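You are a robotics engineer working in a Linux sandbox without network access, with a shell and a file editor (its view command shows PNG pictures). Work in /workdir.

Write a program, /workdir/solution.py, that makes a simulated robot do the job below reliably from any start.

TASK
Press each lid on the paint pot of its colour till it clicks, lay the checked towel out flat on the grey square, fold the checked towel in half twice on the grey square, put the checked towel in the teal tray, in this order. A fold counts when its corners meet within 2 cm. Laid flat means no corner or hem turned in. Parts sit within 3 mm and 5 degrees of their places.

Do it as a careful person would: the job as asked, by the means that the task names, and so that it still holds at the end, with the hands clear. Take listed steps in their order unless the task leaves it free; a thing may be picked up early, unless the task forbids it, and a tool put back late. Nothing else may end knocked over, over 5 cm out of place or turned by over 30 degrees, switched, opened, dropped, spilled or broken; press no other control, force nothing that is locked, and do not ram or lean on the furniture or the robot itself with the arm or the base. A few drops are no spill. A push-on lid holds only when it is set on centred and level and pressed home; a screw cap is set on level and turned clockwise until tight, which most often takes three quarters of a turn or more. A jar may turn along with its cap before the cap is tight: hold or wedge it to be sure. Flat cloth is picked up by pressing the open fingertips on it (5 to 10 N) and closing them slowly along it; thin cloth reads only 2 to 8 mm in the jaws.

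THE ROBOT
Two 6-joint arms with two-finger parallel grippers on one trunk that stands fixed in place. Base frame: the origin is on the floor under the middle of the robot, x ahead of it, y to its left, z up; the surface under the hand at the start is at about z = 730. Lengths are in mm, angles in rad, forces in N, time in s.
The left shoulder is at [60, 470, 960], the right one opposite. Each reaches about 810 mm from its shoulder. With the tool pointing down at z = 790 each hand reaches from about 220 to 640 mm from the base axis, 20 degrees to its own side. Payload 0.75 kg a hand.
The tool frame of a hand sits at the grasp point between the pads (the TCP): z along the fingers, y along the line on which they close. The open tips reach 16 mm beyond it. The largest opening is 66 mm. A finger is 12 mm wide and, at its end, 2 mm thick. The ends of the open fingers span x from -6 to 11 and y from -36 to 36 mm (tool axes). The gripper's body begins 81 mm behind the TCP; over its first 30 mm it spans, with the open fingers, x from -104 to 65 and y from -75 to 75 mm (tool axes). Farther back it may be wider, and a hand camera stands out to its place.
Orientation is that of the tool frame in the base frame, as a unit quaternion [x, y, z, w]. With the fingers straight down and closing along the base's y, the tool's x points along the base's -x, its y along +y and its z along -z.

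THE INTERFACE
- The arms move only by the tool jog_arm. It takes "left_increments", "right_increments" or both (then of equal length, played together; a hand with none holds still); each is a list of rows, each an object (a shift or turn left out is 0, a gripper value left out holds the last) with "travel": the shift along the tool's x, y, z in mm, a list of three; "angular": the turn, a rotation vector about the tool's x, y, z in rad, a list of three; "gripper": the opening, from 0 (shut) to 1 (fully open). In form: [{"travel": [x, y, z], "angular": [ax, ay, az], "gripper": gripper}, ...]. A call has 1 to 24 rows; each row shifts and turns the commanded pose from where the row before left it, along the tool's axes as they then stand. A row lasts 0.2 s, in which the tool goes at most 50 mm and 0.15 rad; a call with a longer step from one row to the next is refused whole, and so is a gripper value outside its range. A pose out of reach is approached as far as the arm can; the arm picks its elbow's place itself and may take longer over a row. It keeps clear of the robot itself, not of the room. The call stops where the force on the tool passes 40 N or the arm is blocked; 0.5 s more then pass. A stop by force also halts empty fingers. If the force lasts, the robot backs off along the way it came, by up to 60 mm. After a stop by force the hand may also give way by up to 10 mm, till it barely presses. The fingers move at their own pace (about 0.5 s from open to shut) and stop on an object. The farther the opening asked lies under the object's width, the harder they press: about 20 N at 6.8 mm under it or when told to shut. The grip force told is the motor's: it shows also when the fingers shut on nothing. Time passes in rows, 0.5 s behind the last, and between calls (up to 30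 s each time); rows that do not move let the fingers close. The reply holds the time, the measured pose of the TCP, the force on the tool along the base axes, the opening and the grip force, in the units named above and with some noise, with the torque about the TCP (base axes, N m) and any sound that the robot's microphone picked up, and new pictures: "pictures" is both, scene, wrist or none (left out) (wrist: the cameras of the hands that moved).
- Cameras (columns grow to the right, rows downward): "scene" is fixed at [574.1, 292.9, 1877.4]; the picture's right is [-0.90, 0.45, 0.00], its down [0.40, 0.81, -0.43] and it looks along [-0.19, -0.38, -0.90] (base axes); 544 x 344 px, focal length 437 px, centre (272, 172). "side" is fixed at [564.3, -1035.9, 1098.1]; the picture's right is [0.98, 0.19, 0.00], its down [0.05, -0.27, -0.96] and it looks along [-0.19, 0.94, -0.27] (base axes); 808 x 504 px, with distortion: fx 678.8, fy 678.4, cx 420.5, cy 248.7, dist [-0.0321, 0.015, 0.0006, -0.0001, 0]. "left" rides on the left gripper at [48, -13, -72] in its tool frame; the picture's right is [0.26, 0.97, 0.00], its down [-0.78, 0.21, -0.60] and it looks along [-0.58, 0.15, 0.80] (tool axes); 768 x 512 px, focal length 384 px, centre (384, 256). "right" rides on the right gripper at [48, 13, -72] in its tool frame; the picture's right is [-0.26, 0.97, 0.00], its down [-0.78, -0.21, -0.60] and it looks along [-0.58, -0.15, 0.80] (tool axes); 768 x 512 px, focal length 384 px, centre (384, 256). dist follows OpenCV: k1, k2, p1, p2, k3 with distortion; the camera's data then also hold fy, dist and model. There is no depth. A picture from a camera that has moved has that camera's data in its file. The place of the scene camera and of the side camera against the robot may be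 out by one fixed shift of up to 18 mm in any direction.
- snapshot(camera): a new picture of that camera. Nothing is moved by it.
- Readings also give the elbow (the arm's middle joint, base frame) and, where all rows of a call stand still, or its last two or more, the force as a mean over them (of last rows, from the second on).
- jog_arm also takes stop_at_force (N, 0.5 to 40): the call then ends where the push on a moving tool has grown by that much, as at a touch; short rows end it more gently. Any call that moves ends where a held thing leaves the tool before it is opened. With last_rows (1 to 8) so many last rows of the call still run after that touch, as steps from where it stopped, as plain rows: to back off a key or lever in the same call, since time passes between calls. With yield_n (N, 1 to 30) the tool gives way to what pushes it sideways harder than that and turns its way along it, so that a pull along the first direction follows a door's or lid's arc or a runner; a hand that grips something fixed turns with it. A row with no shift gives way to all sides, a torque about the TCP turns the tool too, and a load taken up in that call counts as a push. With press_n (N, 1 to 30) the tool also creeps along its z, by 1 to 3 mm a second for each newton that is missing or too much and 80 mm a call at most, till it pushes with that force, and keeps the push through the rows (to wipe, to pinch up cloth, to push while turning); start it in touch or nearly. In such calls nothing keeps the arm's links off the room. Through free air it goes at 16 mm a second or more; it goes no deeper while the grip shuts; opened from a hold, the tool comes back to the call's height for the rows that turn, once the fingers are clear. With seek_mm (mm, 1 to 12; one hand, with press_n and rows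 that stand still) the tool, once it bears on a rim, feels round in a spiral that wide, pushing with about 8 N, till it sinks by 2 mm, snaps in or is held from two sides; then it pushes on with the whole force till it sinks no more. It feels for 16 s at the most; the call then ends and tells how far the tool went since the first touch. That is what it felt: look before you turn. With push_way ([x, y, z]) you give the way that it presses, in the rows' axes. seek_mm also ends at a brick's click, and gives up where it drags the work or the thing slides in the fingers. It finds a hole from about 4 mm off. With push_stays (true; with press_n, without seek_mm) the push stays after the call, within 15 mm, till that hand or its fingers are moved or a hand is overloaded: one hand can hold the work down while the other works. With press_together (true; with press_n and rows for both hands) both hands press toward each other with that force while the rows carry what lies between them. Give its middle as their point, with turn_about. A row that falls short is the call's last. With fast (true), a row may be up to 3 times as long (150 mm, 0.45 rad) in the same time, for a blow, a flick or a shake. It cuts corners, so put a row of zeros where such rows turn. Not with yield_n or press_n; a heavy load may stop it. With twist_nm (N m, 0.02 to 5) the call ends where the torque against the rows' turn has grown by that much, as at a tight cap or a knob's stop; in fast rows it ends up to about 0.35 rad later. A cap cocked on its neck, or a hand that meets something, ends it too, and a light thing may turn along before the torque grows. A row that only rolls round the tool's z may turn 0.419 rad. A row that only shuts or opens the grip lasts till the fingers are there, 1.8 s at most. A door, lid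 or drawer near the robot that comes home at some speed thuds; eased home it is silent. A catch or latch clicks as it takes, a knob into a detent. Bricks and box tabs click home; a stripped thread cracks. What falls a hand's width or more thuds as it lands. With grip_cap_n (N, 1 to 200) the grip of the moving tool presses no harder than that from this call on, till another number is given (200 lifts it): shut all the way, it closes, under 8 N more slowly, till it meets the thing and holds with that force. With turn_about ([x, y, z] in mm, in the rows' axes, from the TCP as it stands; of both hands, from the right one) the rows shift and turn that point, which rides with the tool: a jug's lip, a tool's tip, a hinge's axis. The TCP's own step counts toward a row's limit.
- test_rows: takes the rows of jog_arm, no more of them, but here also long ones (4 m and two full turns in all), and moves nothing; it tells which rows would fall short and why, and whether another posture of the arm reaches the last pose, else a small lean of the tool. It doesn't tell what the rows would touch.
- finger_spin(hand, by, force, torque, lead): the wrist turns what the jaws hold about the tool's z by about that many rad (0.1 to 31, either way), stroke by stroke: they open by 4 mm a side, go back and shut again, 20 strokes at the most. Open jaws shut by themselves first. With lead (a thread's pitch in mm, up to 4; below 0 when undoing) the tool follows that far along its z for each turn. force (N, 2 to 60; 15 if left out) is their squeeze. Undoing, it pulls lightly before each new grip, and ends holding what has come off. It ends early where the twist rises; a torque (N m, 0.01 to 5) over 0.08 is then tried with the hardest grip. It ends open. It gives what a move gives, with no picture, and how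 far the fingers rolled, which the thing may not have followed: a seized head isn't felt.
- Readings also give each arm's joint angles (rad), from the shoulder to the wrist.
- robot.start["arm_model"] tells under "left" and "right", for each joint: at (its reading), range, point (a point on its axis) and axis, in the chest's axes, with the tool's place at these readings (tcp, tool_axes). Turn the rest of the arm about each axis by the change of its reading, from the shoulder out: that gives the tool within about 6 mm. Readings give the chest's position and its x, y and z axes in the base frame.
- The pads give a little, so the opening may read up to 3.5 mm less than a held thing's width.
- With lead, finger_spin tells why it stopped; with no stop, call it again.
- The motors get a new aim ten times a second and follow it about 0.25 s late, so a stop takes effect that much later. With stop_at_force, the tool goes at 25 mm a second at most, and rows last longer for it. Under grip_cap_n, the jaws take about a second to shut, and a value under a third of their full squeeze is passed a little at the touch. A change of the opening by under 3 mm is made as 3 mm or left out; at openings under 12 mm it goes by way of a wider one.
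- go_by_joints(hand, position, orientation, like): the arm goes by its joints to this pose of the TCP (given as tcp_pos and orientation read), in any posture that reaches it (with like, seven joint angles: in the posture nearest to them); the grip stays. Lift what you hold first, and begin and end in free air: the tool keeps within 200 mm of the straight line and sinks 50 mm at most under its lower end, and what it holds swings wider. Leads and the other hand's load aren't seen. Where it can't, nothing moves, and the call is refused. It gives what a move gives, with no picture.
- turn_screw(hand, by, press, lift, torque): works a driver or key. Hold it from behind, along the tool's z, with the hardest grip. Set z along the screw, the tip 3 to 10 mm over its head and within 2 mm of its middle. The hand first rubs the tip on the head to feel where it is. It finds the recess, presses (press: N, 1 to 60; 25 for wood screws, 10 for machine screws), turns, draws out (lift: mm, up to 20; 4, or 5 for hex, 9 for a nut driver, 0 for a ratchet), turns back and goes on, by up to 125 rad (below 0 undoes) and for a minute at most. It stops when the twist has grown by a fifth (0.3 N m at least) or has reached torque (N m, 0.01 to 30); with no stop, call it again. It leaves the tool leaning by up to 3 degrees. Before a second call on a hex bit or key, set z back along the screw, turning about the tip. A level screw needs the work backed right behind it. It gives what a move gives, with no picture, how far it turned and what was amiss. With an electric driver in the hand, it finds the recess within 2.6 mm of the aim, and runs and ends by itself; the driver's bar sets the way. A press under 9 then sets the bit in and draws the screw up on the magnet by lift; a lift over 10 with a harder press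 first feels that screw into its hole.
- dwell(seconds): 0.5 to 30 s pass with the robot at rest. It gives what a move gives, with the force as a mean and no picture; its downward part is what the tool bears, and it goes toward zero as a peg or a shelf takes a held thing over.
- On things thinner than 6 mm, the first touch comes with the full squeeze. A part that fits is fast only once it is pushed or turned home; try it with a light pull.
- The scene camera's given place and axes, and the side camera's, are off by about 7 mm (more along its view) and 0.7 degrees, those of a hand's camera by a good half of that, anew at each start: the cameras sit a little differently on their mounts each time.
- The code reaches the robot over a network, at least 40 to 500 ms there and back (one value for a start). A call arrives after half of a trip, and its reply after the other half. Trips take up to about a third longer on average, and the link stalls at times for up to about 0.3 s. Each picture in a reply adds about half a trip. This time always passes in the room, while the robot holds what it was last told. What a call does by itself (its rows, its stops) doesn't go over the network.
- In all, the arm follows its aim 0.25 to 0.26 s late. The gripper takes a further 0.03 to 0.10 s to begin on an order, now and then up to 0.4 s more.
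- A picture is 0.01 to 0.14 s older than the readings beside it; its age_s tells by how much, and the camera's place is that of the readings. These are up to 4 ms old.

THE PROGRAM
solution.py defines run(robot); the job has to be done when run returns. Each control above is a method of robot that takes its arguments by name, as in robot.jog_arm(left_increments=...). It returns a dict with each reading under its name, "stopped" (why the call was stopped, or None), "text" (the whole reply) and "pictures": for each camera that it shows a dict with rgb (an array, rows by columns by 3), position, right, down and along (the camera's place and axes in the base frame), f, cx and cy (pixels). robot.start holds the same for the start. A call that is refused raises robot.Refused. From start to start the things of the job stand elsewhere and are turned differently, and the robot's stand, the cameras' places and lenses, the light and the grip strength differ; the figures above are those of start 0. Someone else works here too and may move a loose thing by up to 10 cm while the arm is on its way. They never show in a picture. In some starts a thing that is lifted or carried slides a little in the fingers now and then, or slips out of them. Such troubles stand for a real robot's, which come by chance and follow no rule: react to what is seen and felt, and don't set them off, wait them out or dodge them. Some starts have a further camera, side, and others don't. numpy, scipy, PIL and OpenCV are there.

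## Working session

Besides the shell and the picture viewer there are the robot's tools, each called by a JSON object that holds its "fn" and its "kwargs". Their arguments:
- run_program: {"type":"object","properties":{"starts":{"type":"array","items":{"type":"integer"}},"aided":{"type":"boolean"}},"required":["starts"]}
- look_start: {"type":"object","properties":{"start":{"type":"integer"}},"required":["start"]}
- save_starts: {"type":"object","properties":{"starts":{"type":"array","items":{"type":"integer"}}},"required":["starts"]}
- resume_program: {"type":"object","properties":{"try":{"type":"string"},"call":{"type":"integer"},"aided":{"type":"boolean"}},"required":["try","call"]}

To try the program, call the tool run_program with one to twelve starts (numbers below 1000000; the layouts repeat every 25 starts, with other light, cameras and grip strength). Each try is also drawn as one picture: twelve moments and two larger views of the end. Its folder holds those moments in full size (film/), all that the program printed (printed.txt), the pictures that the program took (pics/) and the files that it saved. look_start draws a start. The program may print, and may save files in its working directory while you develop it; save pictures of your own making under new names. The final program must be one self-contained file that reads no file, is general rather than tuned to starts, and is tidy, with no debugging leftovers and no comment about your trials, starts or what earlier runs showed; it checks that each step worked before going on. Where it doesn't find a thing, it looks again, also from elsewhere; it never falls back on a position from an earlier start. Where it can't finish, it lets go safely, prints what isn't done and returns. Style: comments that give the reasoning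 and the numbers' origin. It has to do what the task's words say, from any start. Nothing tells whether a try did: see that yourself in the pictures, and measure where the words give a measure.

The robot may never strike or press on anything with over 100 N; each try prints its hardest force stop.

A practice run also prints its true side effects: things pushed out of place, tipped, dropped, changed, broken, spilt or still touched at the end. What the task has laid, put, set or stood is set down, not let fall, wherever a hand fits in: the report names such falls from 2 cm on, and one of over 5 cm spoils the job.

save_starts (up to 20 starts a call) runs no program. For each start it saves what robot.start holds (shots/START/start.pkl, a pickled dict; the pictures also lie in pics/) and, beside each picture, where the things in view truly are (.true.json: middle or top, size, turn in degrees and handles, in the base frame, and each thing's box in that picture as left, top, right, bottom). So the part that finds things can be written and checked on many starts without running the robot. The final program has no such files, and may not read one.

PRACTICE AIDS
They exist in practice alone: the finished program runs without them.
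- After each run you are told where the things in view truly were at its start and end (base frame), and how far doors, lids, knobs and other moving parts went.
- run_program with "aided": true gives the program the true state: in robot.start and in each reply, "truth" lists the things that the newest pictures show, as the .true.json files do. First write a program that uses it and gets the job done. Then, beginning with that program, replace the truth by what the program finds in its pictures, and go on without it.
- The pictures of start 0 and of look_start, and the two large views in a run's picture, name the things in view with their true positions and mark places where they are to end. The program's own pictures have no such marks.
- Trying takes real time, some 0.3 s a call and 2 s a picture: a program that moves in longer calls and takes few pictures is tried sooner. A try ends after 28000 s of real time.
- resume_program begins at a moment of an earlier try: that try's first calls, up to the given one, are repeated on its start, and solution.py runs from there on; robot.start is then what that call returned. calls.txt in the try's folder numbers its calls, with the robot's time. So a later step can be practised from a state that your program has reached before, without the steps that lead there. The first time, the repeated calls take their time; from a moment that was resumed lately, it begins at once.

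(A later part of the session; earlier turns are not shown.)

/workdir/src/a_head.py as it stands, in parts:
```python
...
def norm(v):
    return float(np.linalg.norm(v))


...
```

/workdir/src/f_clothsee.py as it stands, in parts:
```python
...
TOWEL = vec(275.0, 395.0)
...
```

View /workdir/tmp/m.png

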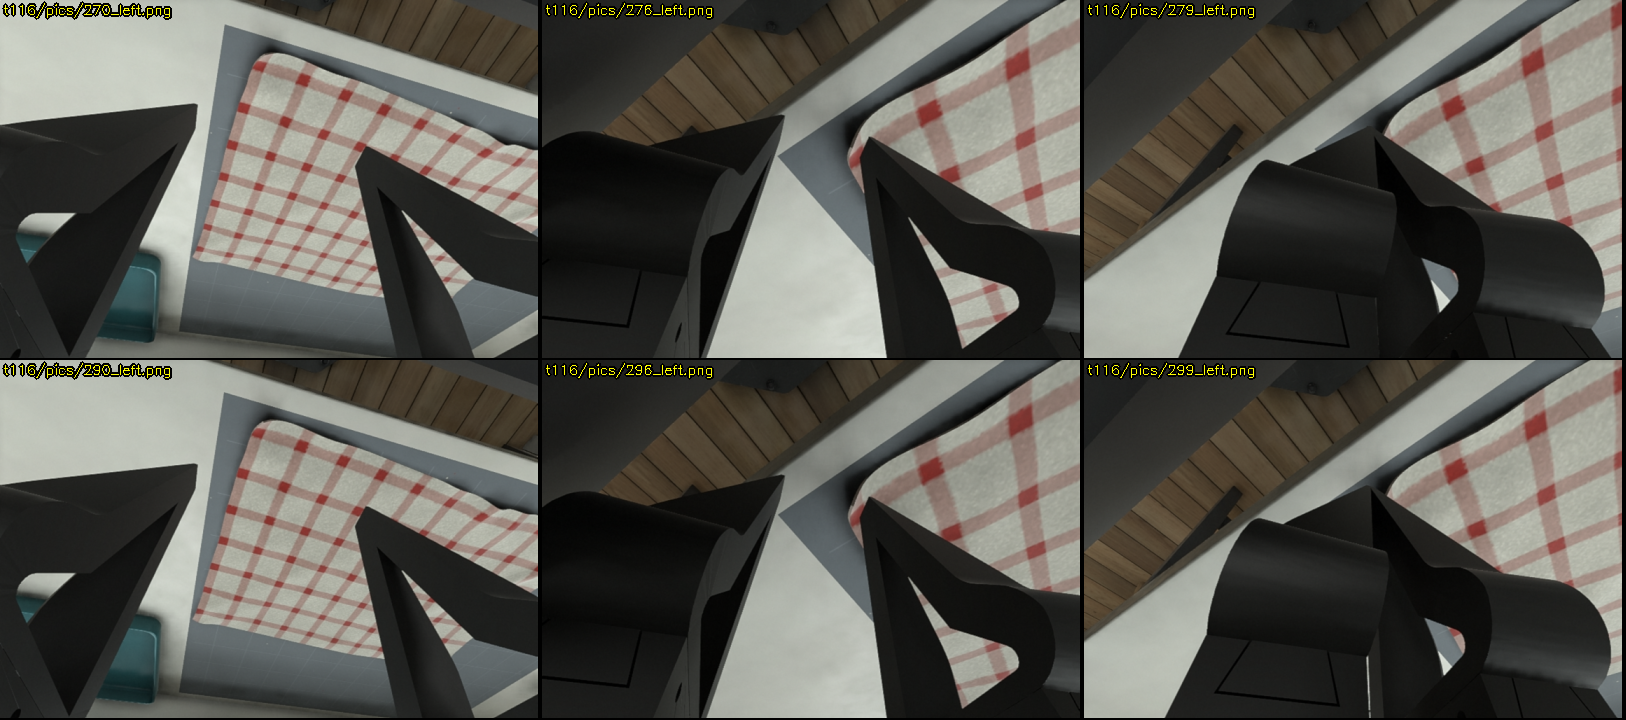

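View /workdir/tmp/m2.png

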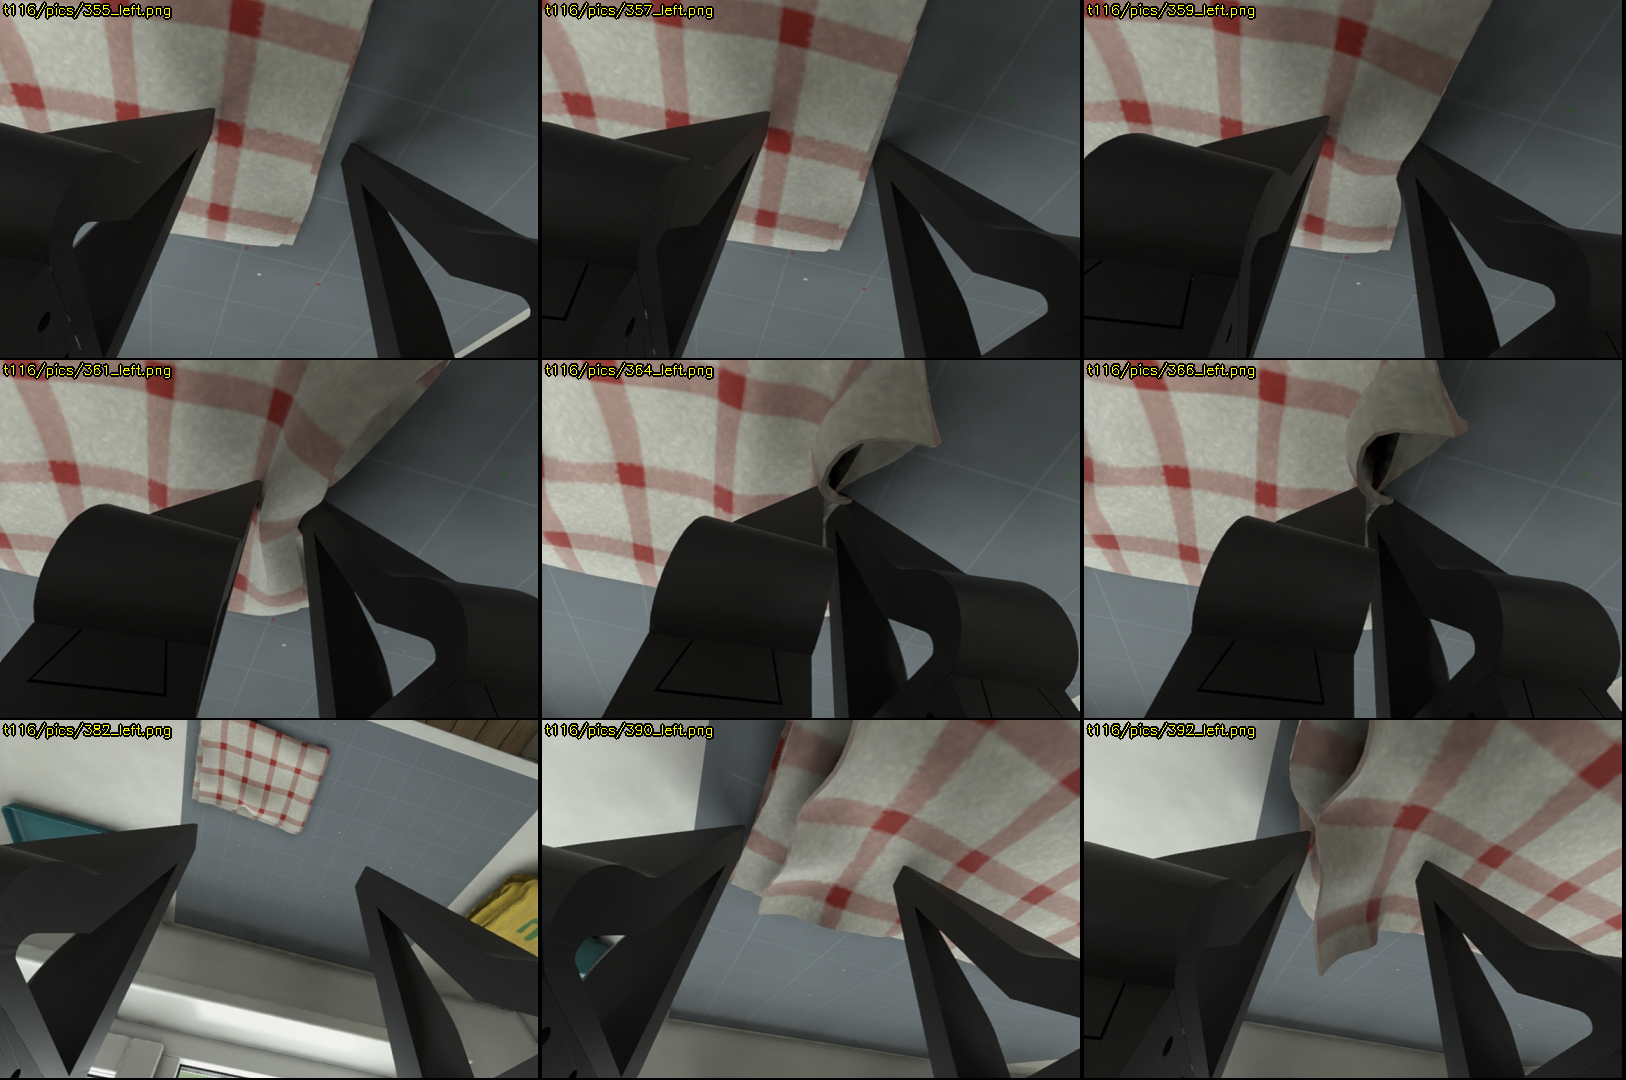

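```bash
cd /workdir && cat > tmp/f2.py <<'E'
import re,glob,sys,numpy as np,ast
np.set_printoptions(precision=0,suppress=True,linewidth=200)
for f in sorted(glob.glob('runs/0[78]*_start*/log.txt')):
    L=open(f).read().split('\n'); last={}; w=None
    for i,l in enumerate(L):
        m=re.match(r'#\d+ TOWEL (\w*) (\[\[.*?\]\])',l)
        if l.startswith('PINCH'): w=l.split()[-2]; pl=l
        if m:
            C=np.array(ast.literal_eval(m[2])); last[m[1]]=C
            if m[1]=='step2' and 'step1' in last and 'hooked' in last:
                S=last['step1']; o=np.argsort(S[:,1]); r=sorted(o[:2],key=lambda k:S[k,2]); part={0:3,3:0,1:2,2:1}
                b=min(r,key=lambda k:C[k,2]+S[k,2]); s=[k for k in r if k!=b][0]
                H=last['hooked']
                print(f[5:-8],w,'bot z',C[b,2],'2nd',C[s]-C[b],'3rd',C[part[s]]-C[b],'top',C[part[b]]-C[b],'| hooked',H[part[s]]-H[b],H[part[b]]-H[b],'| left pair',S[part[b]]-S[part[s]], '|',int(max(np.linalg.norm(C[:,None]-C,axis=2).ravel())))
                last.pop('hooked'); bb,ss=b,s
            if m[1]=='step3':
                try: print('      tray',w,'bot z',C[bb,2],'2nd',C[ss]-C[bb],'3rd',C[part[ss]]-C[bb],'top',C[part[bb]]-C[bb],int(max(np.linalg.norm(C[:,None]-C,axis=2).ravel())))
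                except Exception: pass
E
python3 tmp/f2.py
```

```text
074_start24 2.9 bot z 1 2nd [ 2 -1  2] 3rd [ 9 12  4] top [-17  16   8] | hooked [ 9 12  4] [-16  16   9] | left pair [-19   2   0] | 26
      tray 5.1 bot z 5 2nd [ 18 -30   7] 3rd [ 23 -10  10] top [  0 -13  10] 35
      tray 5.1 bot z 5 2nd [ 18 -30   7] 3rd [ 23 -10  10] top [  0 -13  10] 35
      tray 2.4 bot z 9 2nd [-97 -51   5] 3rd [  33 -379   -8] top [-201 -243   -8] 380
      tray 4.4 bot z 6 2nd [-45  28  -5] 3rd [ 10 393  -1] top [-20 374  -5] 393
      tray 3.1 bot z 1 2nd [-228  -42    1] 3rd [-247  343   12] top [-26 391   3] 477
      tray 2.2 bot z 13 2nd [217 -20  -5] 3rd [219 373 -11] top [ -5 383  -9] 460
075_start103 2.3 bot z 3 2nd [-30  -2   2] 3rd [ 1 11  0] top [ 8 40  8] | hooked [ 1 11  0] [ 8 40  6] | left pair [-1  3 -6] | 56
      tray 12.2 bot z 3 2nd [-31  -2   2] 3rd [ 0 11  0] top [10 39  9] 58
      tray 2.5 bot z 2 2nd [-261  -24   12] 3rd [-248 -412    2] top [  20 -383    4] 480
075_start105 2.9 bot z 1 2nd [8 7 5] 3rd [ 5 48  9] top [-36 185  26] | hooked [-3 78  5] [-28 187  26] | left pair [-4 -8 -2] | 190
      tray 9.9 bot z 1 2nd [  7 -71   8] 3rd [-31 -21   3] top [16 27  8] 98
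      tray 2.6 bot z -729 2nd [ 210 -172    4] 3rd [ -63 -131   18] top [-106 -316    6] 347
075_start108 3.4 bot z 1 2nd [22  8  0] 3rd [ 16 -13   7] top [18 10  3] | hooked [ 16 -14   7] [17 10  3] | left pair [-1 -9  0] | 23
      tray 2.4 bot z 4 2nd [  61 -224   -3] 3rd [   1 -196   -1] top [ 74 -89  25] 232
      tray 2.8 bot z 10 2nd [ 37 -46  -9] 3rd [ 86 320  -6] top [ 71 221  -9] 369
      tray None bot z 5 2nd [-117  118   14] 3rd [-152  214   -4] top [-191  156   -1] 262
      tray 2.7 bot z 13 2nd [216 104  -4] 3rd [279 377  -6] top [  8 378 -12] 469
075_start119 4.2 bot z 1 2nd [9 3 2] 3rd [11  2  3] top [5 8 5] | hooked [10  2  4] [5 8 5] | left pair [-11   0  -3] | 11
      tray 8.4 bot z 5 2nd [14  4  0] 3rd [23  8  0] top [16 10  3] 24
      tray 8.4 bot z 5 2nd [14  4  0] 3rd [23  8  0] top [16 10  3] 24
      tray 1.9 bot z 5 2nd [169  36   4] 3rd [ 147 -208    2] top [  13 -367   10] 432
      tray 2.6 bot z 1 2nd [15 98 12] 3rd [ -98 -248   13] top [ -76 -186    0] 363
      tray 3.1 bot z 14 2nd [-3 -6 -6] 3rd [ -72 -391   -7] top [ -78 -385   -5] 397
078_start103 5.0 bot z 1 2nd [-2 -7  1] 3rd [-1 16 13] top [0 1 7] | hooked [-3 17 18] [0 1 8] | left pair [4 8 4] | 25
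      tray 5.0 bot z 7 2nd [-6 -2  1] 3rd [-5  9  9] top [-1  1  2] 13
      tray 12.4 bot z 5 2nd [ 2 22  0] 3rd [ 2 14 10] top [3 2 2] 22
      tray 12.4 bot z 5 2nd [ 2 22  0] 3rd [ 2 14 10] top [3 2 2] 22
      tray 2.5 bot z 6 2nd [-2  0 -2] 3rd [ -42 -358    6] top [ -54 -368   -2] 371
079_start126 10.6 bot z 1 2nd [  5 -13   2] 3rd [-14  29  16] top [-38 185   3] | hooked [-14  29  16] [-38 187   3] | left pair [-33  26   0] | 202
      tray 2.3 bot z 2 2nd [270 -27  12] 3rd [301 361  -1] top [ 34 370  10] 470
079_start127 5.6 bot z 2 2nd [4 4 0] 3rd [ 3 -5  1] top [ 1  9 15] | hooked [ 3 -5  6] [ 0 10 18] | left pair [-3 -5 -8] | 19
      tray 4.2 bot z 1 2nd [3 2 0] 3rd [ 2 -3  1] top [-4  1 14] 15
      tray 4.1 bot z 1 2nd [3 1 0] 3rd [ 2 -2  1] top [-3 -4 12] 14
      tray 5.8 bot z 2 2nd [3 2 1] 3rd [ 0 -3  0] top [-2 -4  8] 10
      tray 9.0 bot z 7 2nd [ 0 -5  0] 3rd [-5 -8  0] top [-3  6 11] 17
      tray 9.0 bot z 7 2nd [ 0 -5  0] 3rd [-5 -8  0] top [-3  6 11] 17
079_start129 10.1 bot z 3 2nd [-17  29   1] 3rd [-17  11  15] top [-28 177   4] | hooked [-14  74   8] [-23 177   4] | left pair [-2 -9  0] | 179
      tray 3.7 bot z -729 2nd [ -55 -171   48] 3rd [ -44 -353    0] top [ -19 -158   47] 355
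      tray 2.3 bot z 1 2nd [-274    2    0] 3rd [-294 -375    4] top [ -21 -396    5] 476
079_start133 3.5 bot z 4 2nd [6 2 4] 3rd [-6 -2 13] top [-6 26  5] | hooked [-4  2 17] [-5 26  5] | left pair [-6 -3 -2] | 29
      tray 5.1 bot z 7 2nd [ 3 -1  4] 3rd [-9 -5 10] top [-8 14  5] 19
      tray 5.4 bot z 7 2nd [ 5 -1  6] 3rd [-8 -3  9] top [-5 12  6] 16
      tray 5.1 bot z 8 2nd [6 0 4] 3rd [-7 -3  8] top [-2  9  5] 13
      tray 4.8 bot z 8 2nd [4 0 6] 3rd [-11  -4   8] top [-7  6  4] 15
      tray 5.1 bot z 10 2nd [5 0 6] 3rd [-11  -7  11] top [15 65  0] 77
      tray 3.5 bot z 6 2nd [ 4 -1  5] 3rd [-12 -11   7] top [10 67  4] 81
      tray 3.2 bot z 6 2nd [ 4 -1  5] 3rd [-12 -11  11] top [ 5 66  4] 79
      tray 10.9 bot z 2 2nd [ 5 -8  2] 3rd [ 230 -163    9] top [ 78 -98  14] 282
      tray 10.9 bot z 2 2nd [ 5 -8  2] 3rd [ 230 -163    9] top [ 78 -98  14] 282
      tray 2.4 bot z 1 2nd [248  11  23] 3rd [279 386   0] top [  3 379   0] 476
079_start140 4.0 bot z 1 2nd [3 0 2] 3rd [-4 -6  3] top [-6  5 16] | hooked [-5 -4  2] [-9  8 19] | left pair [-7  0 -2] | 17
      tray 4.5 bot z 1 2nd [2 1 2] 3rd [-11  -1  17] top [-12   5  27] 29
      tray 5.8 bot z 3 2nd [ 4 -1  2] 3rd [-3 -4  9] top [-7 -2 17] 18
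      tray 7.0 bot z 6 2nd [0 4 2] 3rd [-8  0  7] top [-4 11 11] 16
      tray 7.0 bot z 6 2nd [0 4 2] 3rd [-8  0  7] top [-4 11 11] 16
      tray 2.2 bot z 1 2nd [-264    2    2] 3rd [-266  375    0] top [  4 389   0] 470
079_start144 4.0 bot z 3 2nd [8 2 0] 3rd [12  4  0] top [17 23  4] | hooked [12  4  3] [15 24 14] | left pair [-10  -9  -3] | 28
      tray 7.2 bot z 5 2nd [  4 -27   2] 3rd [ 16 -19   8] top [19 11  9] 41
      tray 7.2 bot z 5 2nd [  4 -27   2] 3rd [ 16 -19   8] top [19 11  9] 41
079_start146 12.1 bot z 1 2nd [ 2 -1  1] 3rd [-15  23   4] top [ 23 200   3] | hooked [-16  22   4] [ 26 198   3] | left pair [-4  3 -7] | 202
      tray 4.3 bot z -713 2nd [-18  75 -16] 3rd [  70 -226  -16] top [-100 -288   -9] 372
      tray 4.0 bot z -729 2nd [-145 -186    0] 3rd [-242   62    0] top [-152  191    0] 377
      tray 11.1 bot z 7 2nd [ 90 -98  -4] 3rd [ 28 158  -4] top [ 25 329  23] 432
080_start109 5.0 bot z 2 2nd [4 3 3] 3rd [ 1 -1  4] top [-2  5 14] | hooked [0 0 5] [-4  7 16] | left pair [-1 -1 -4] | 15
      tray 11.6 bot z 6 2nd [6 4 0] 3rd [3 0 6] top [-1  4 13] 14
      tray 6.6 bot z 5 2nd [ 9 -6  5] 3rd [ 7 -7  7] top [ 2 -7 20] 21
      tray 6.6 bot z 5 2nd [ 9 -6  5] 3rd [ 7 -7  7] top [ 2 -7 20] 21
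      tray 2.0 bot z 2 2nd [-54 169  -1] 3rd [ -62 -142    0] top [ -21 -257   -1] 427
080_start111 3.4 bot z 4 2nd [1 1 2] 3rd [ 1 -5  7] top [-3  5 14] | hooked [ 1 -4  9] [-7  6 14] | left pair [-8  0 -4] | 15
      tray 4.2 bot z 7 2nd [ 2 -4  1] 3rd [-3 -8  2] top [-5  4 14] 17
      tray 4.2 bot z 7 2nd [ 2 -4  1] 3rd [-3 -8  2] top [-5  4 14] 17
080_start113 2.4 bot z 1 2nd [7 7 0] 3rd [ 0  6 10] top [-12  40  18] | hooked [0 6 9] [-3 42 18] | left pair [-1 -4 -9] | 45
      tray 3.5 bot z 1 2nd [157 164   0] 3rd [ -66 -116   17] top [ 138 -229    0] 393
080_start116 2.4 bot z 1 2nd [ 22 -13   8] 3rd [  9 -12  15] top [11 14  8] | hooked [ 10 -12  15] [ 9 15 14] | left pair [-6  3  0] | 29
      tray 3.0 bot z 15 2nd [246 -97 -13] 3rd [352 260 -14] top [119 368  -8] 482
080_start122 2.8 bot z 1 2nd [4 0 1] 3rd [-23  10   4] top [-5 21 17] | hooked [-23  10   5] [-9 81 19] | left pair [  5   8 -19] | 28
      tray 8.0 bot z 5 2nd [2 1 1] 3rd [-10   2   4] top [-4 13 14] 19
      tray 8.0 bot z 5 2nd [2 1 1] 3rd [-10   2   4] top [-4 13 14] 19
080_start129 3.3 bot z 1 2nd [3 4 1] 3rd [ 8 11  7] top [ 2 30  8] | hooked [ 8 12  8] [ 2 31  9] | left pair [-13 -11  -4] | 31
      tray 4.4 bot z 5 2nd [ 8 -3  0] 3rd [7 1 6] top [ 7 22  6] 25
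      tray 4.4 bot z 5 2nd [ 8 -3  0] 3rd [7 1 6] top [ 7 22  6] 25
080_start132 6.1 bot z 1 2nd [6 0 4] 3rd [ 2 11 14] top [-2 14 15] | hooked [ 3 12 14] [-1 15 17] | left pair [-2  2 -1] | 20
      tray 4.6 bot z 5 2nd [8 1 8] 3rd [ 2  3 12] top [-4  9 17] 19
      tray 4.6 bot z 5 2nd [8 1 8] 3rd [ 2  3 12] top [-4  9 17] 19
      tray 3.5 bot z 16 2nd [-34 -78 -13] 3rd [  0 116  -4] top [-66 349 -15] 428
080_start146 2.7 bot z 2 2nd [-5 -6  1] 3rd [-17  21  17] top [ 1 -2 13] | hooked [-16  21  17] [ 1 -2 14] | left pair [6 6 2] | 33
      tray 4.7 bot z 9 2nd [-5 12  0] 3rd [-8 32  4] top [5 0 5] 34
      tray 4.7 bot z 9 2nd [-5 12  0] 3rd [-8 32  4] top [5 0 5] 34
080_start148 2.6 bot z 1 2nd [-21  -4   1] 3rd [-11  10  13] top [-13 -16   8] | hooked [-13  10  13] [-13 -16   8] | left pair [2 6 5] | 26
      tray 2.3 bot z 1 2nd [ 5 11  2] 3rd [ 13 -28  12] top [ -9 -53   0] 65
081_start116 3.2 bot z 1 2nd [ 4 -1  2] 3rd [-2  2 14] top [ 1 15 17] | hooked [-2  1 15] [ 1 20 19] | left pair [-4  7  0] | 22
```

```bash
cd /workdir && cat tmp/sh1.py; cat tmp/fs.py; python3 tmp/sh1.py 0 step2 5 1.0 2>&1 | tail -3
```

```text
import sys; sys.path.insert(0,'/workdir')
from lib import *
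IDX=pickle.load(open('/workdir/tmp/idx80.pkl','rb'))
def top(e,scale=1.6,pad=22,mark=True,lo=None,hi=None):
    vs=[loadview(f) for f in e['files']]; o=load_outline(e)
    lo=o.points.min(0)-pad if lo is None else lo; hi=o.points.max(0)+pad if hi is None else hi
    v=vs[0]; img,seen=v.from_above(lo,hi,1/scale,733.)
    for w in vs[1:]:
        i2,s2=w.from_above(lo,hi,1/scale,733.); img[~seen]=i2[~seen]; seen|=s2
    img=np.ascontiguousarray(img[...,::-1].clip(0,255).astype(np.uint8))
    if mark:
        for k,c in enumerate(e['C']):
            p=at(c[:2]+e['corner'],730+c[2]); q=v.on_plane(v.project(p),733.); q=((q-lo)*scale)[::-1].astype(int).tolist()
            cv2.circle(img,q,3,[(255,0,0),(0,200,0),(0,255,255),(255,0,255)][k],-1)
    cv2.putText(img,e['name'][3:],(3,16),0,0.55,(0,255,255),2)
    return img
if __name__=='__main__':
    es=[e for n,e in IDX.items() if n.startswith(sys.argv[1]) and (e['note']==sys.argv[2] or e['next']==sys.argv[2])]
    sheet([top(e,float(sys.argv[4])) for e in es],int(sys.argv[3]))
import sys; sys.path.insert(0,'/workdir')
from lib import *
import re
def story(d):
    vs={int(re.search(r'v(\d+)_',f).group(1)):f for f in glob.glob(d+'/v*.pkl')}; looks=[]; C=None; note=''; res=[]; tray=None
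    for l in open(d+'/log.txt'):
        if l.startswith('STATE'): corner=np.array(eval(l.split(' ',2)[2])['corner'])
        if l.startswith('TRAY'): n=[float(x) for x in re.findall(r'-?\d+\.?\d*',l)]; tray=(corner+n[:2],heading(n[2]))
        if ' TOWEL ' in l: C=np.array(eval(re.search(r'\[\[.*\]\]',l).group(0))); note=l.split()[2]; nt=int(l.split()[0][1:])
        if '/look ' in l:
            n=int(l.split()[0][1:]); looks=looks+[n] if 'view_of' in l else []
        if l.startswith('OUTLINE'):
            res.append(dict(name=d[14:].replace('_start','s')+':'+l.split()[1],files=[vs[n] for n in looks if n in vs],corner=corner,tray=tray,C=C,note=note,next=''))
            looks=[]; note=''
        if l.startswith('HALFWAY'): res[-1]['next']='fold'
    return res
IDX={e['name']:e for r in('079','080') for d in sorted(glob.glob(f'/workdir/runs/{r}_start*')) for e in story(d)}
pickle.dump(IDX,open('/workdir/tmp/idx80.pkl','wb'))
print(len(IDX))
```

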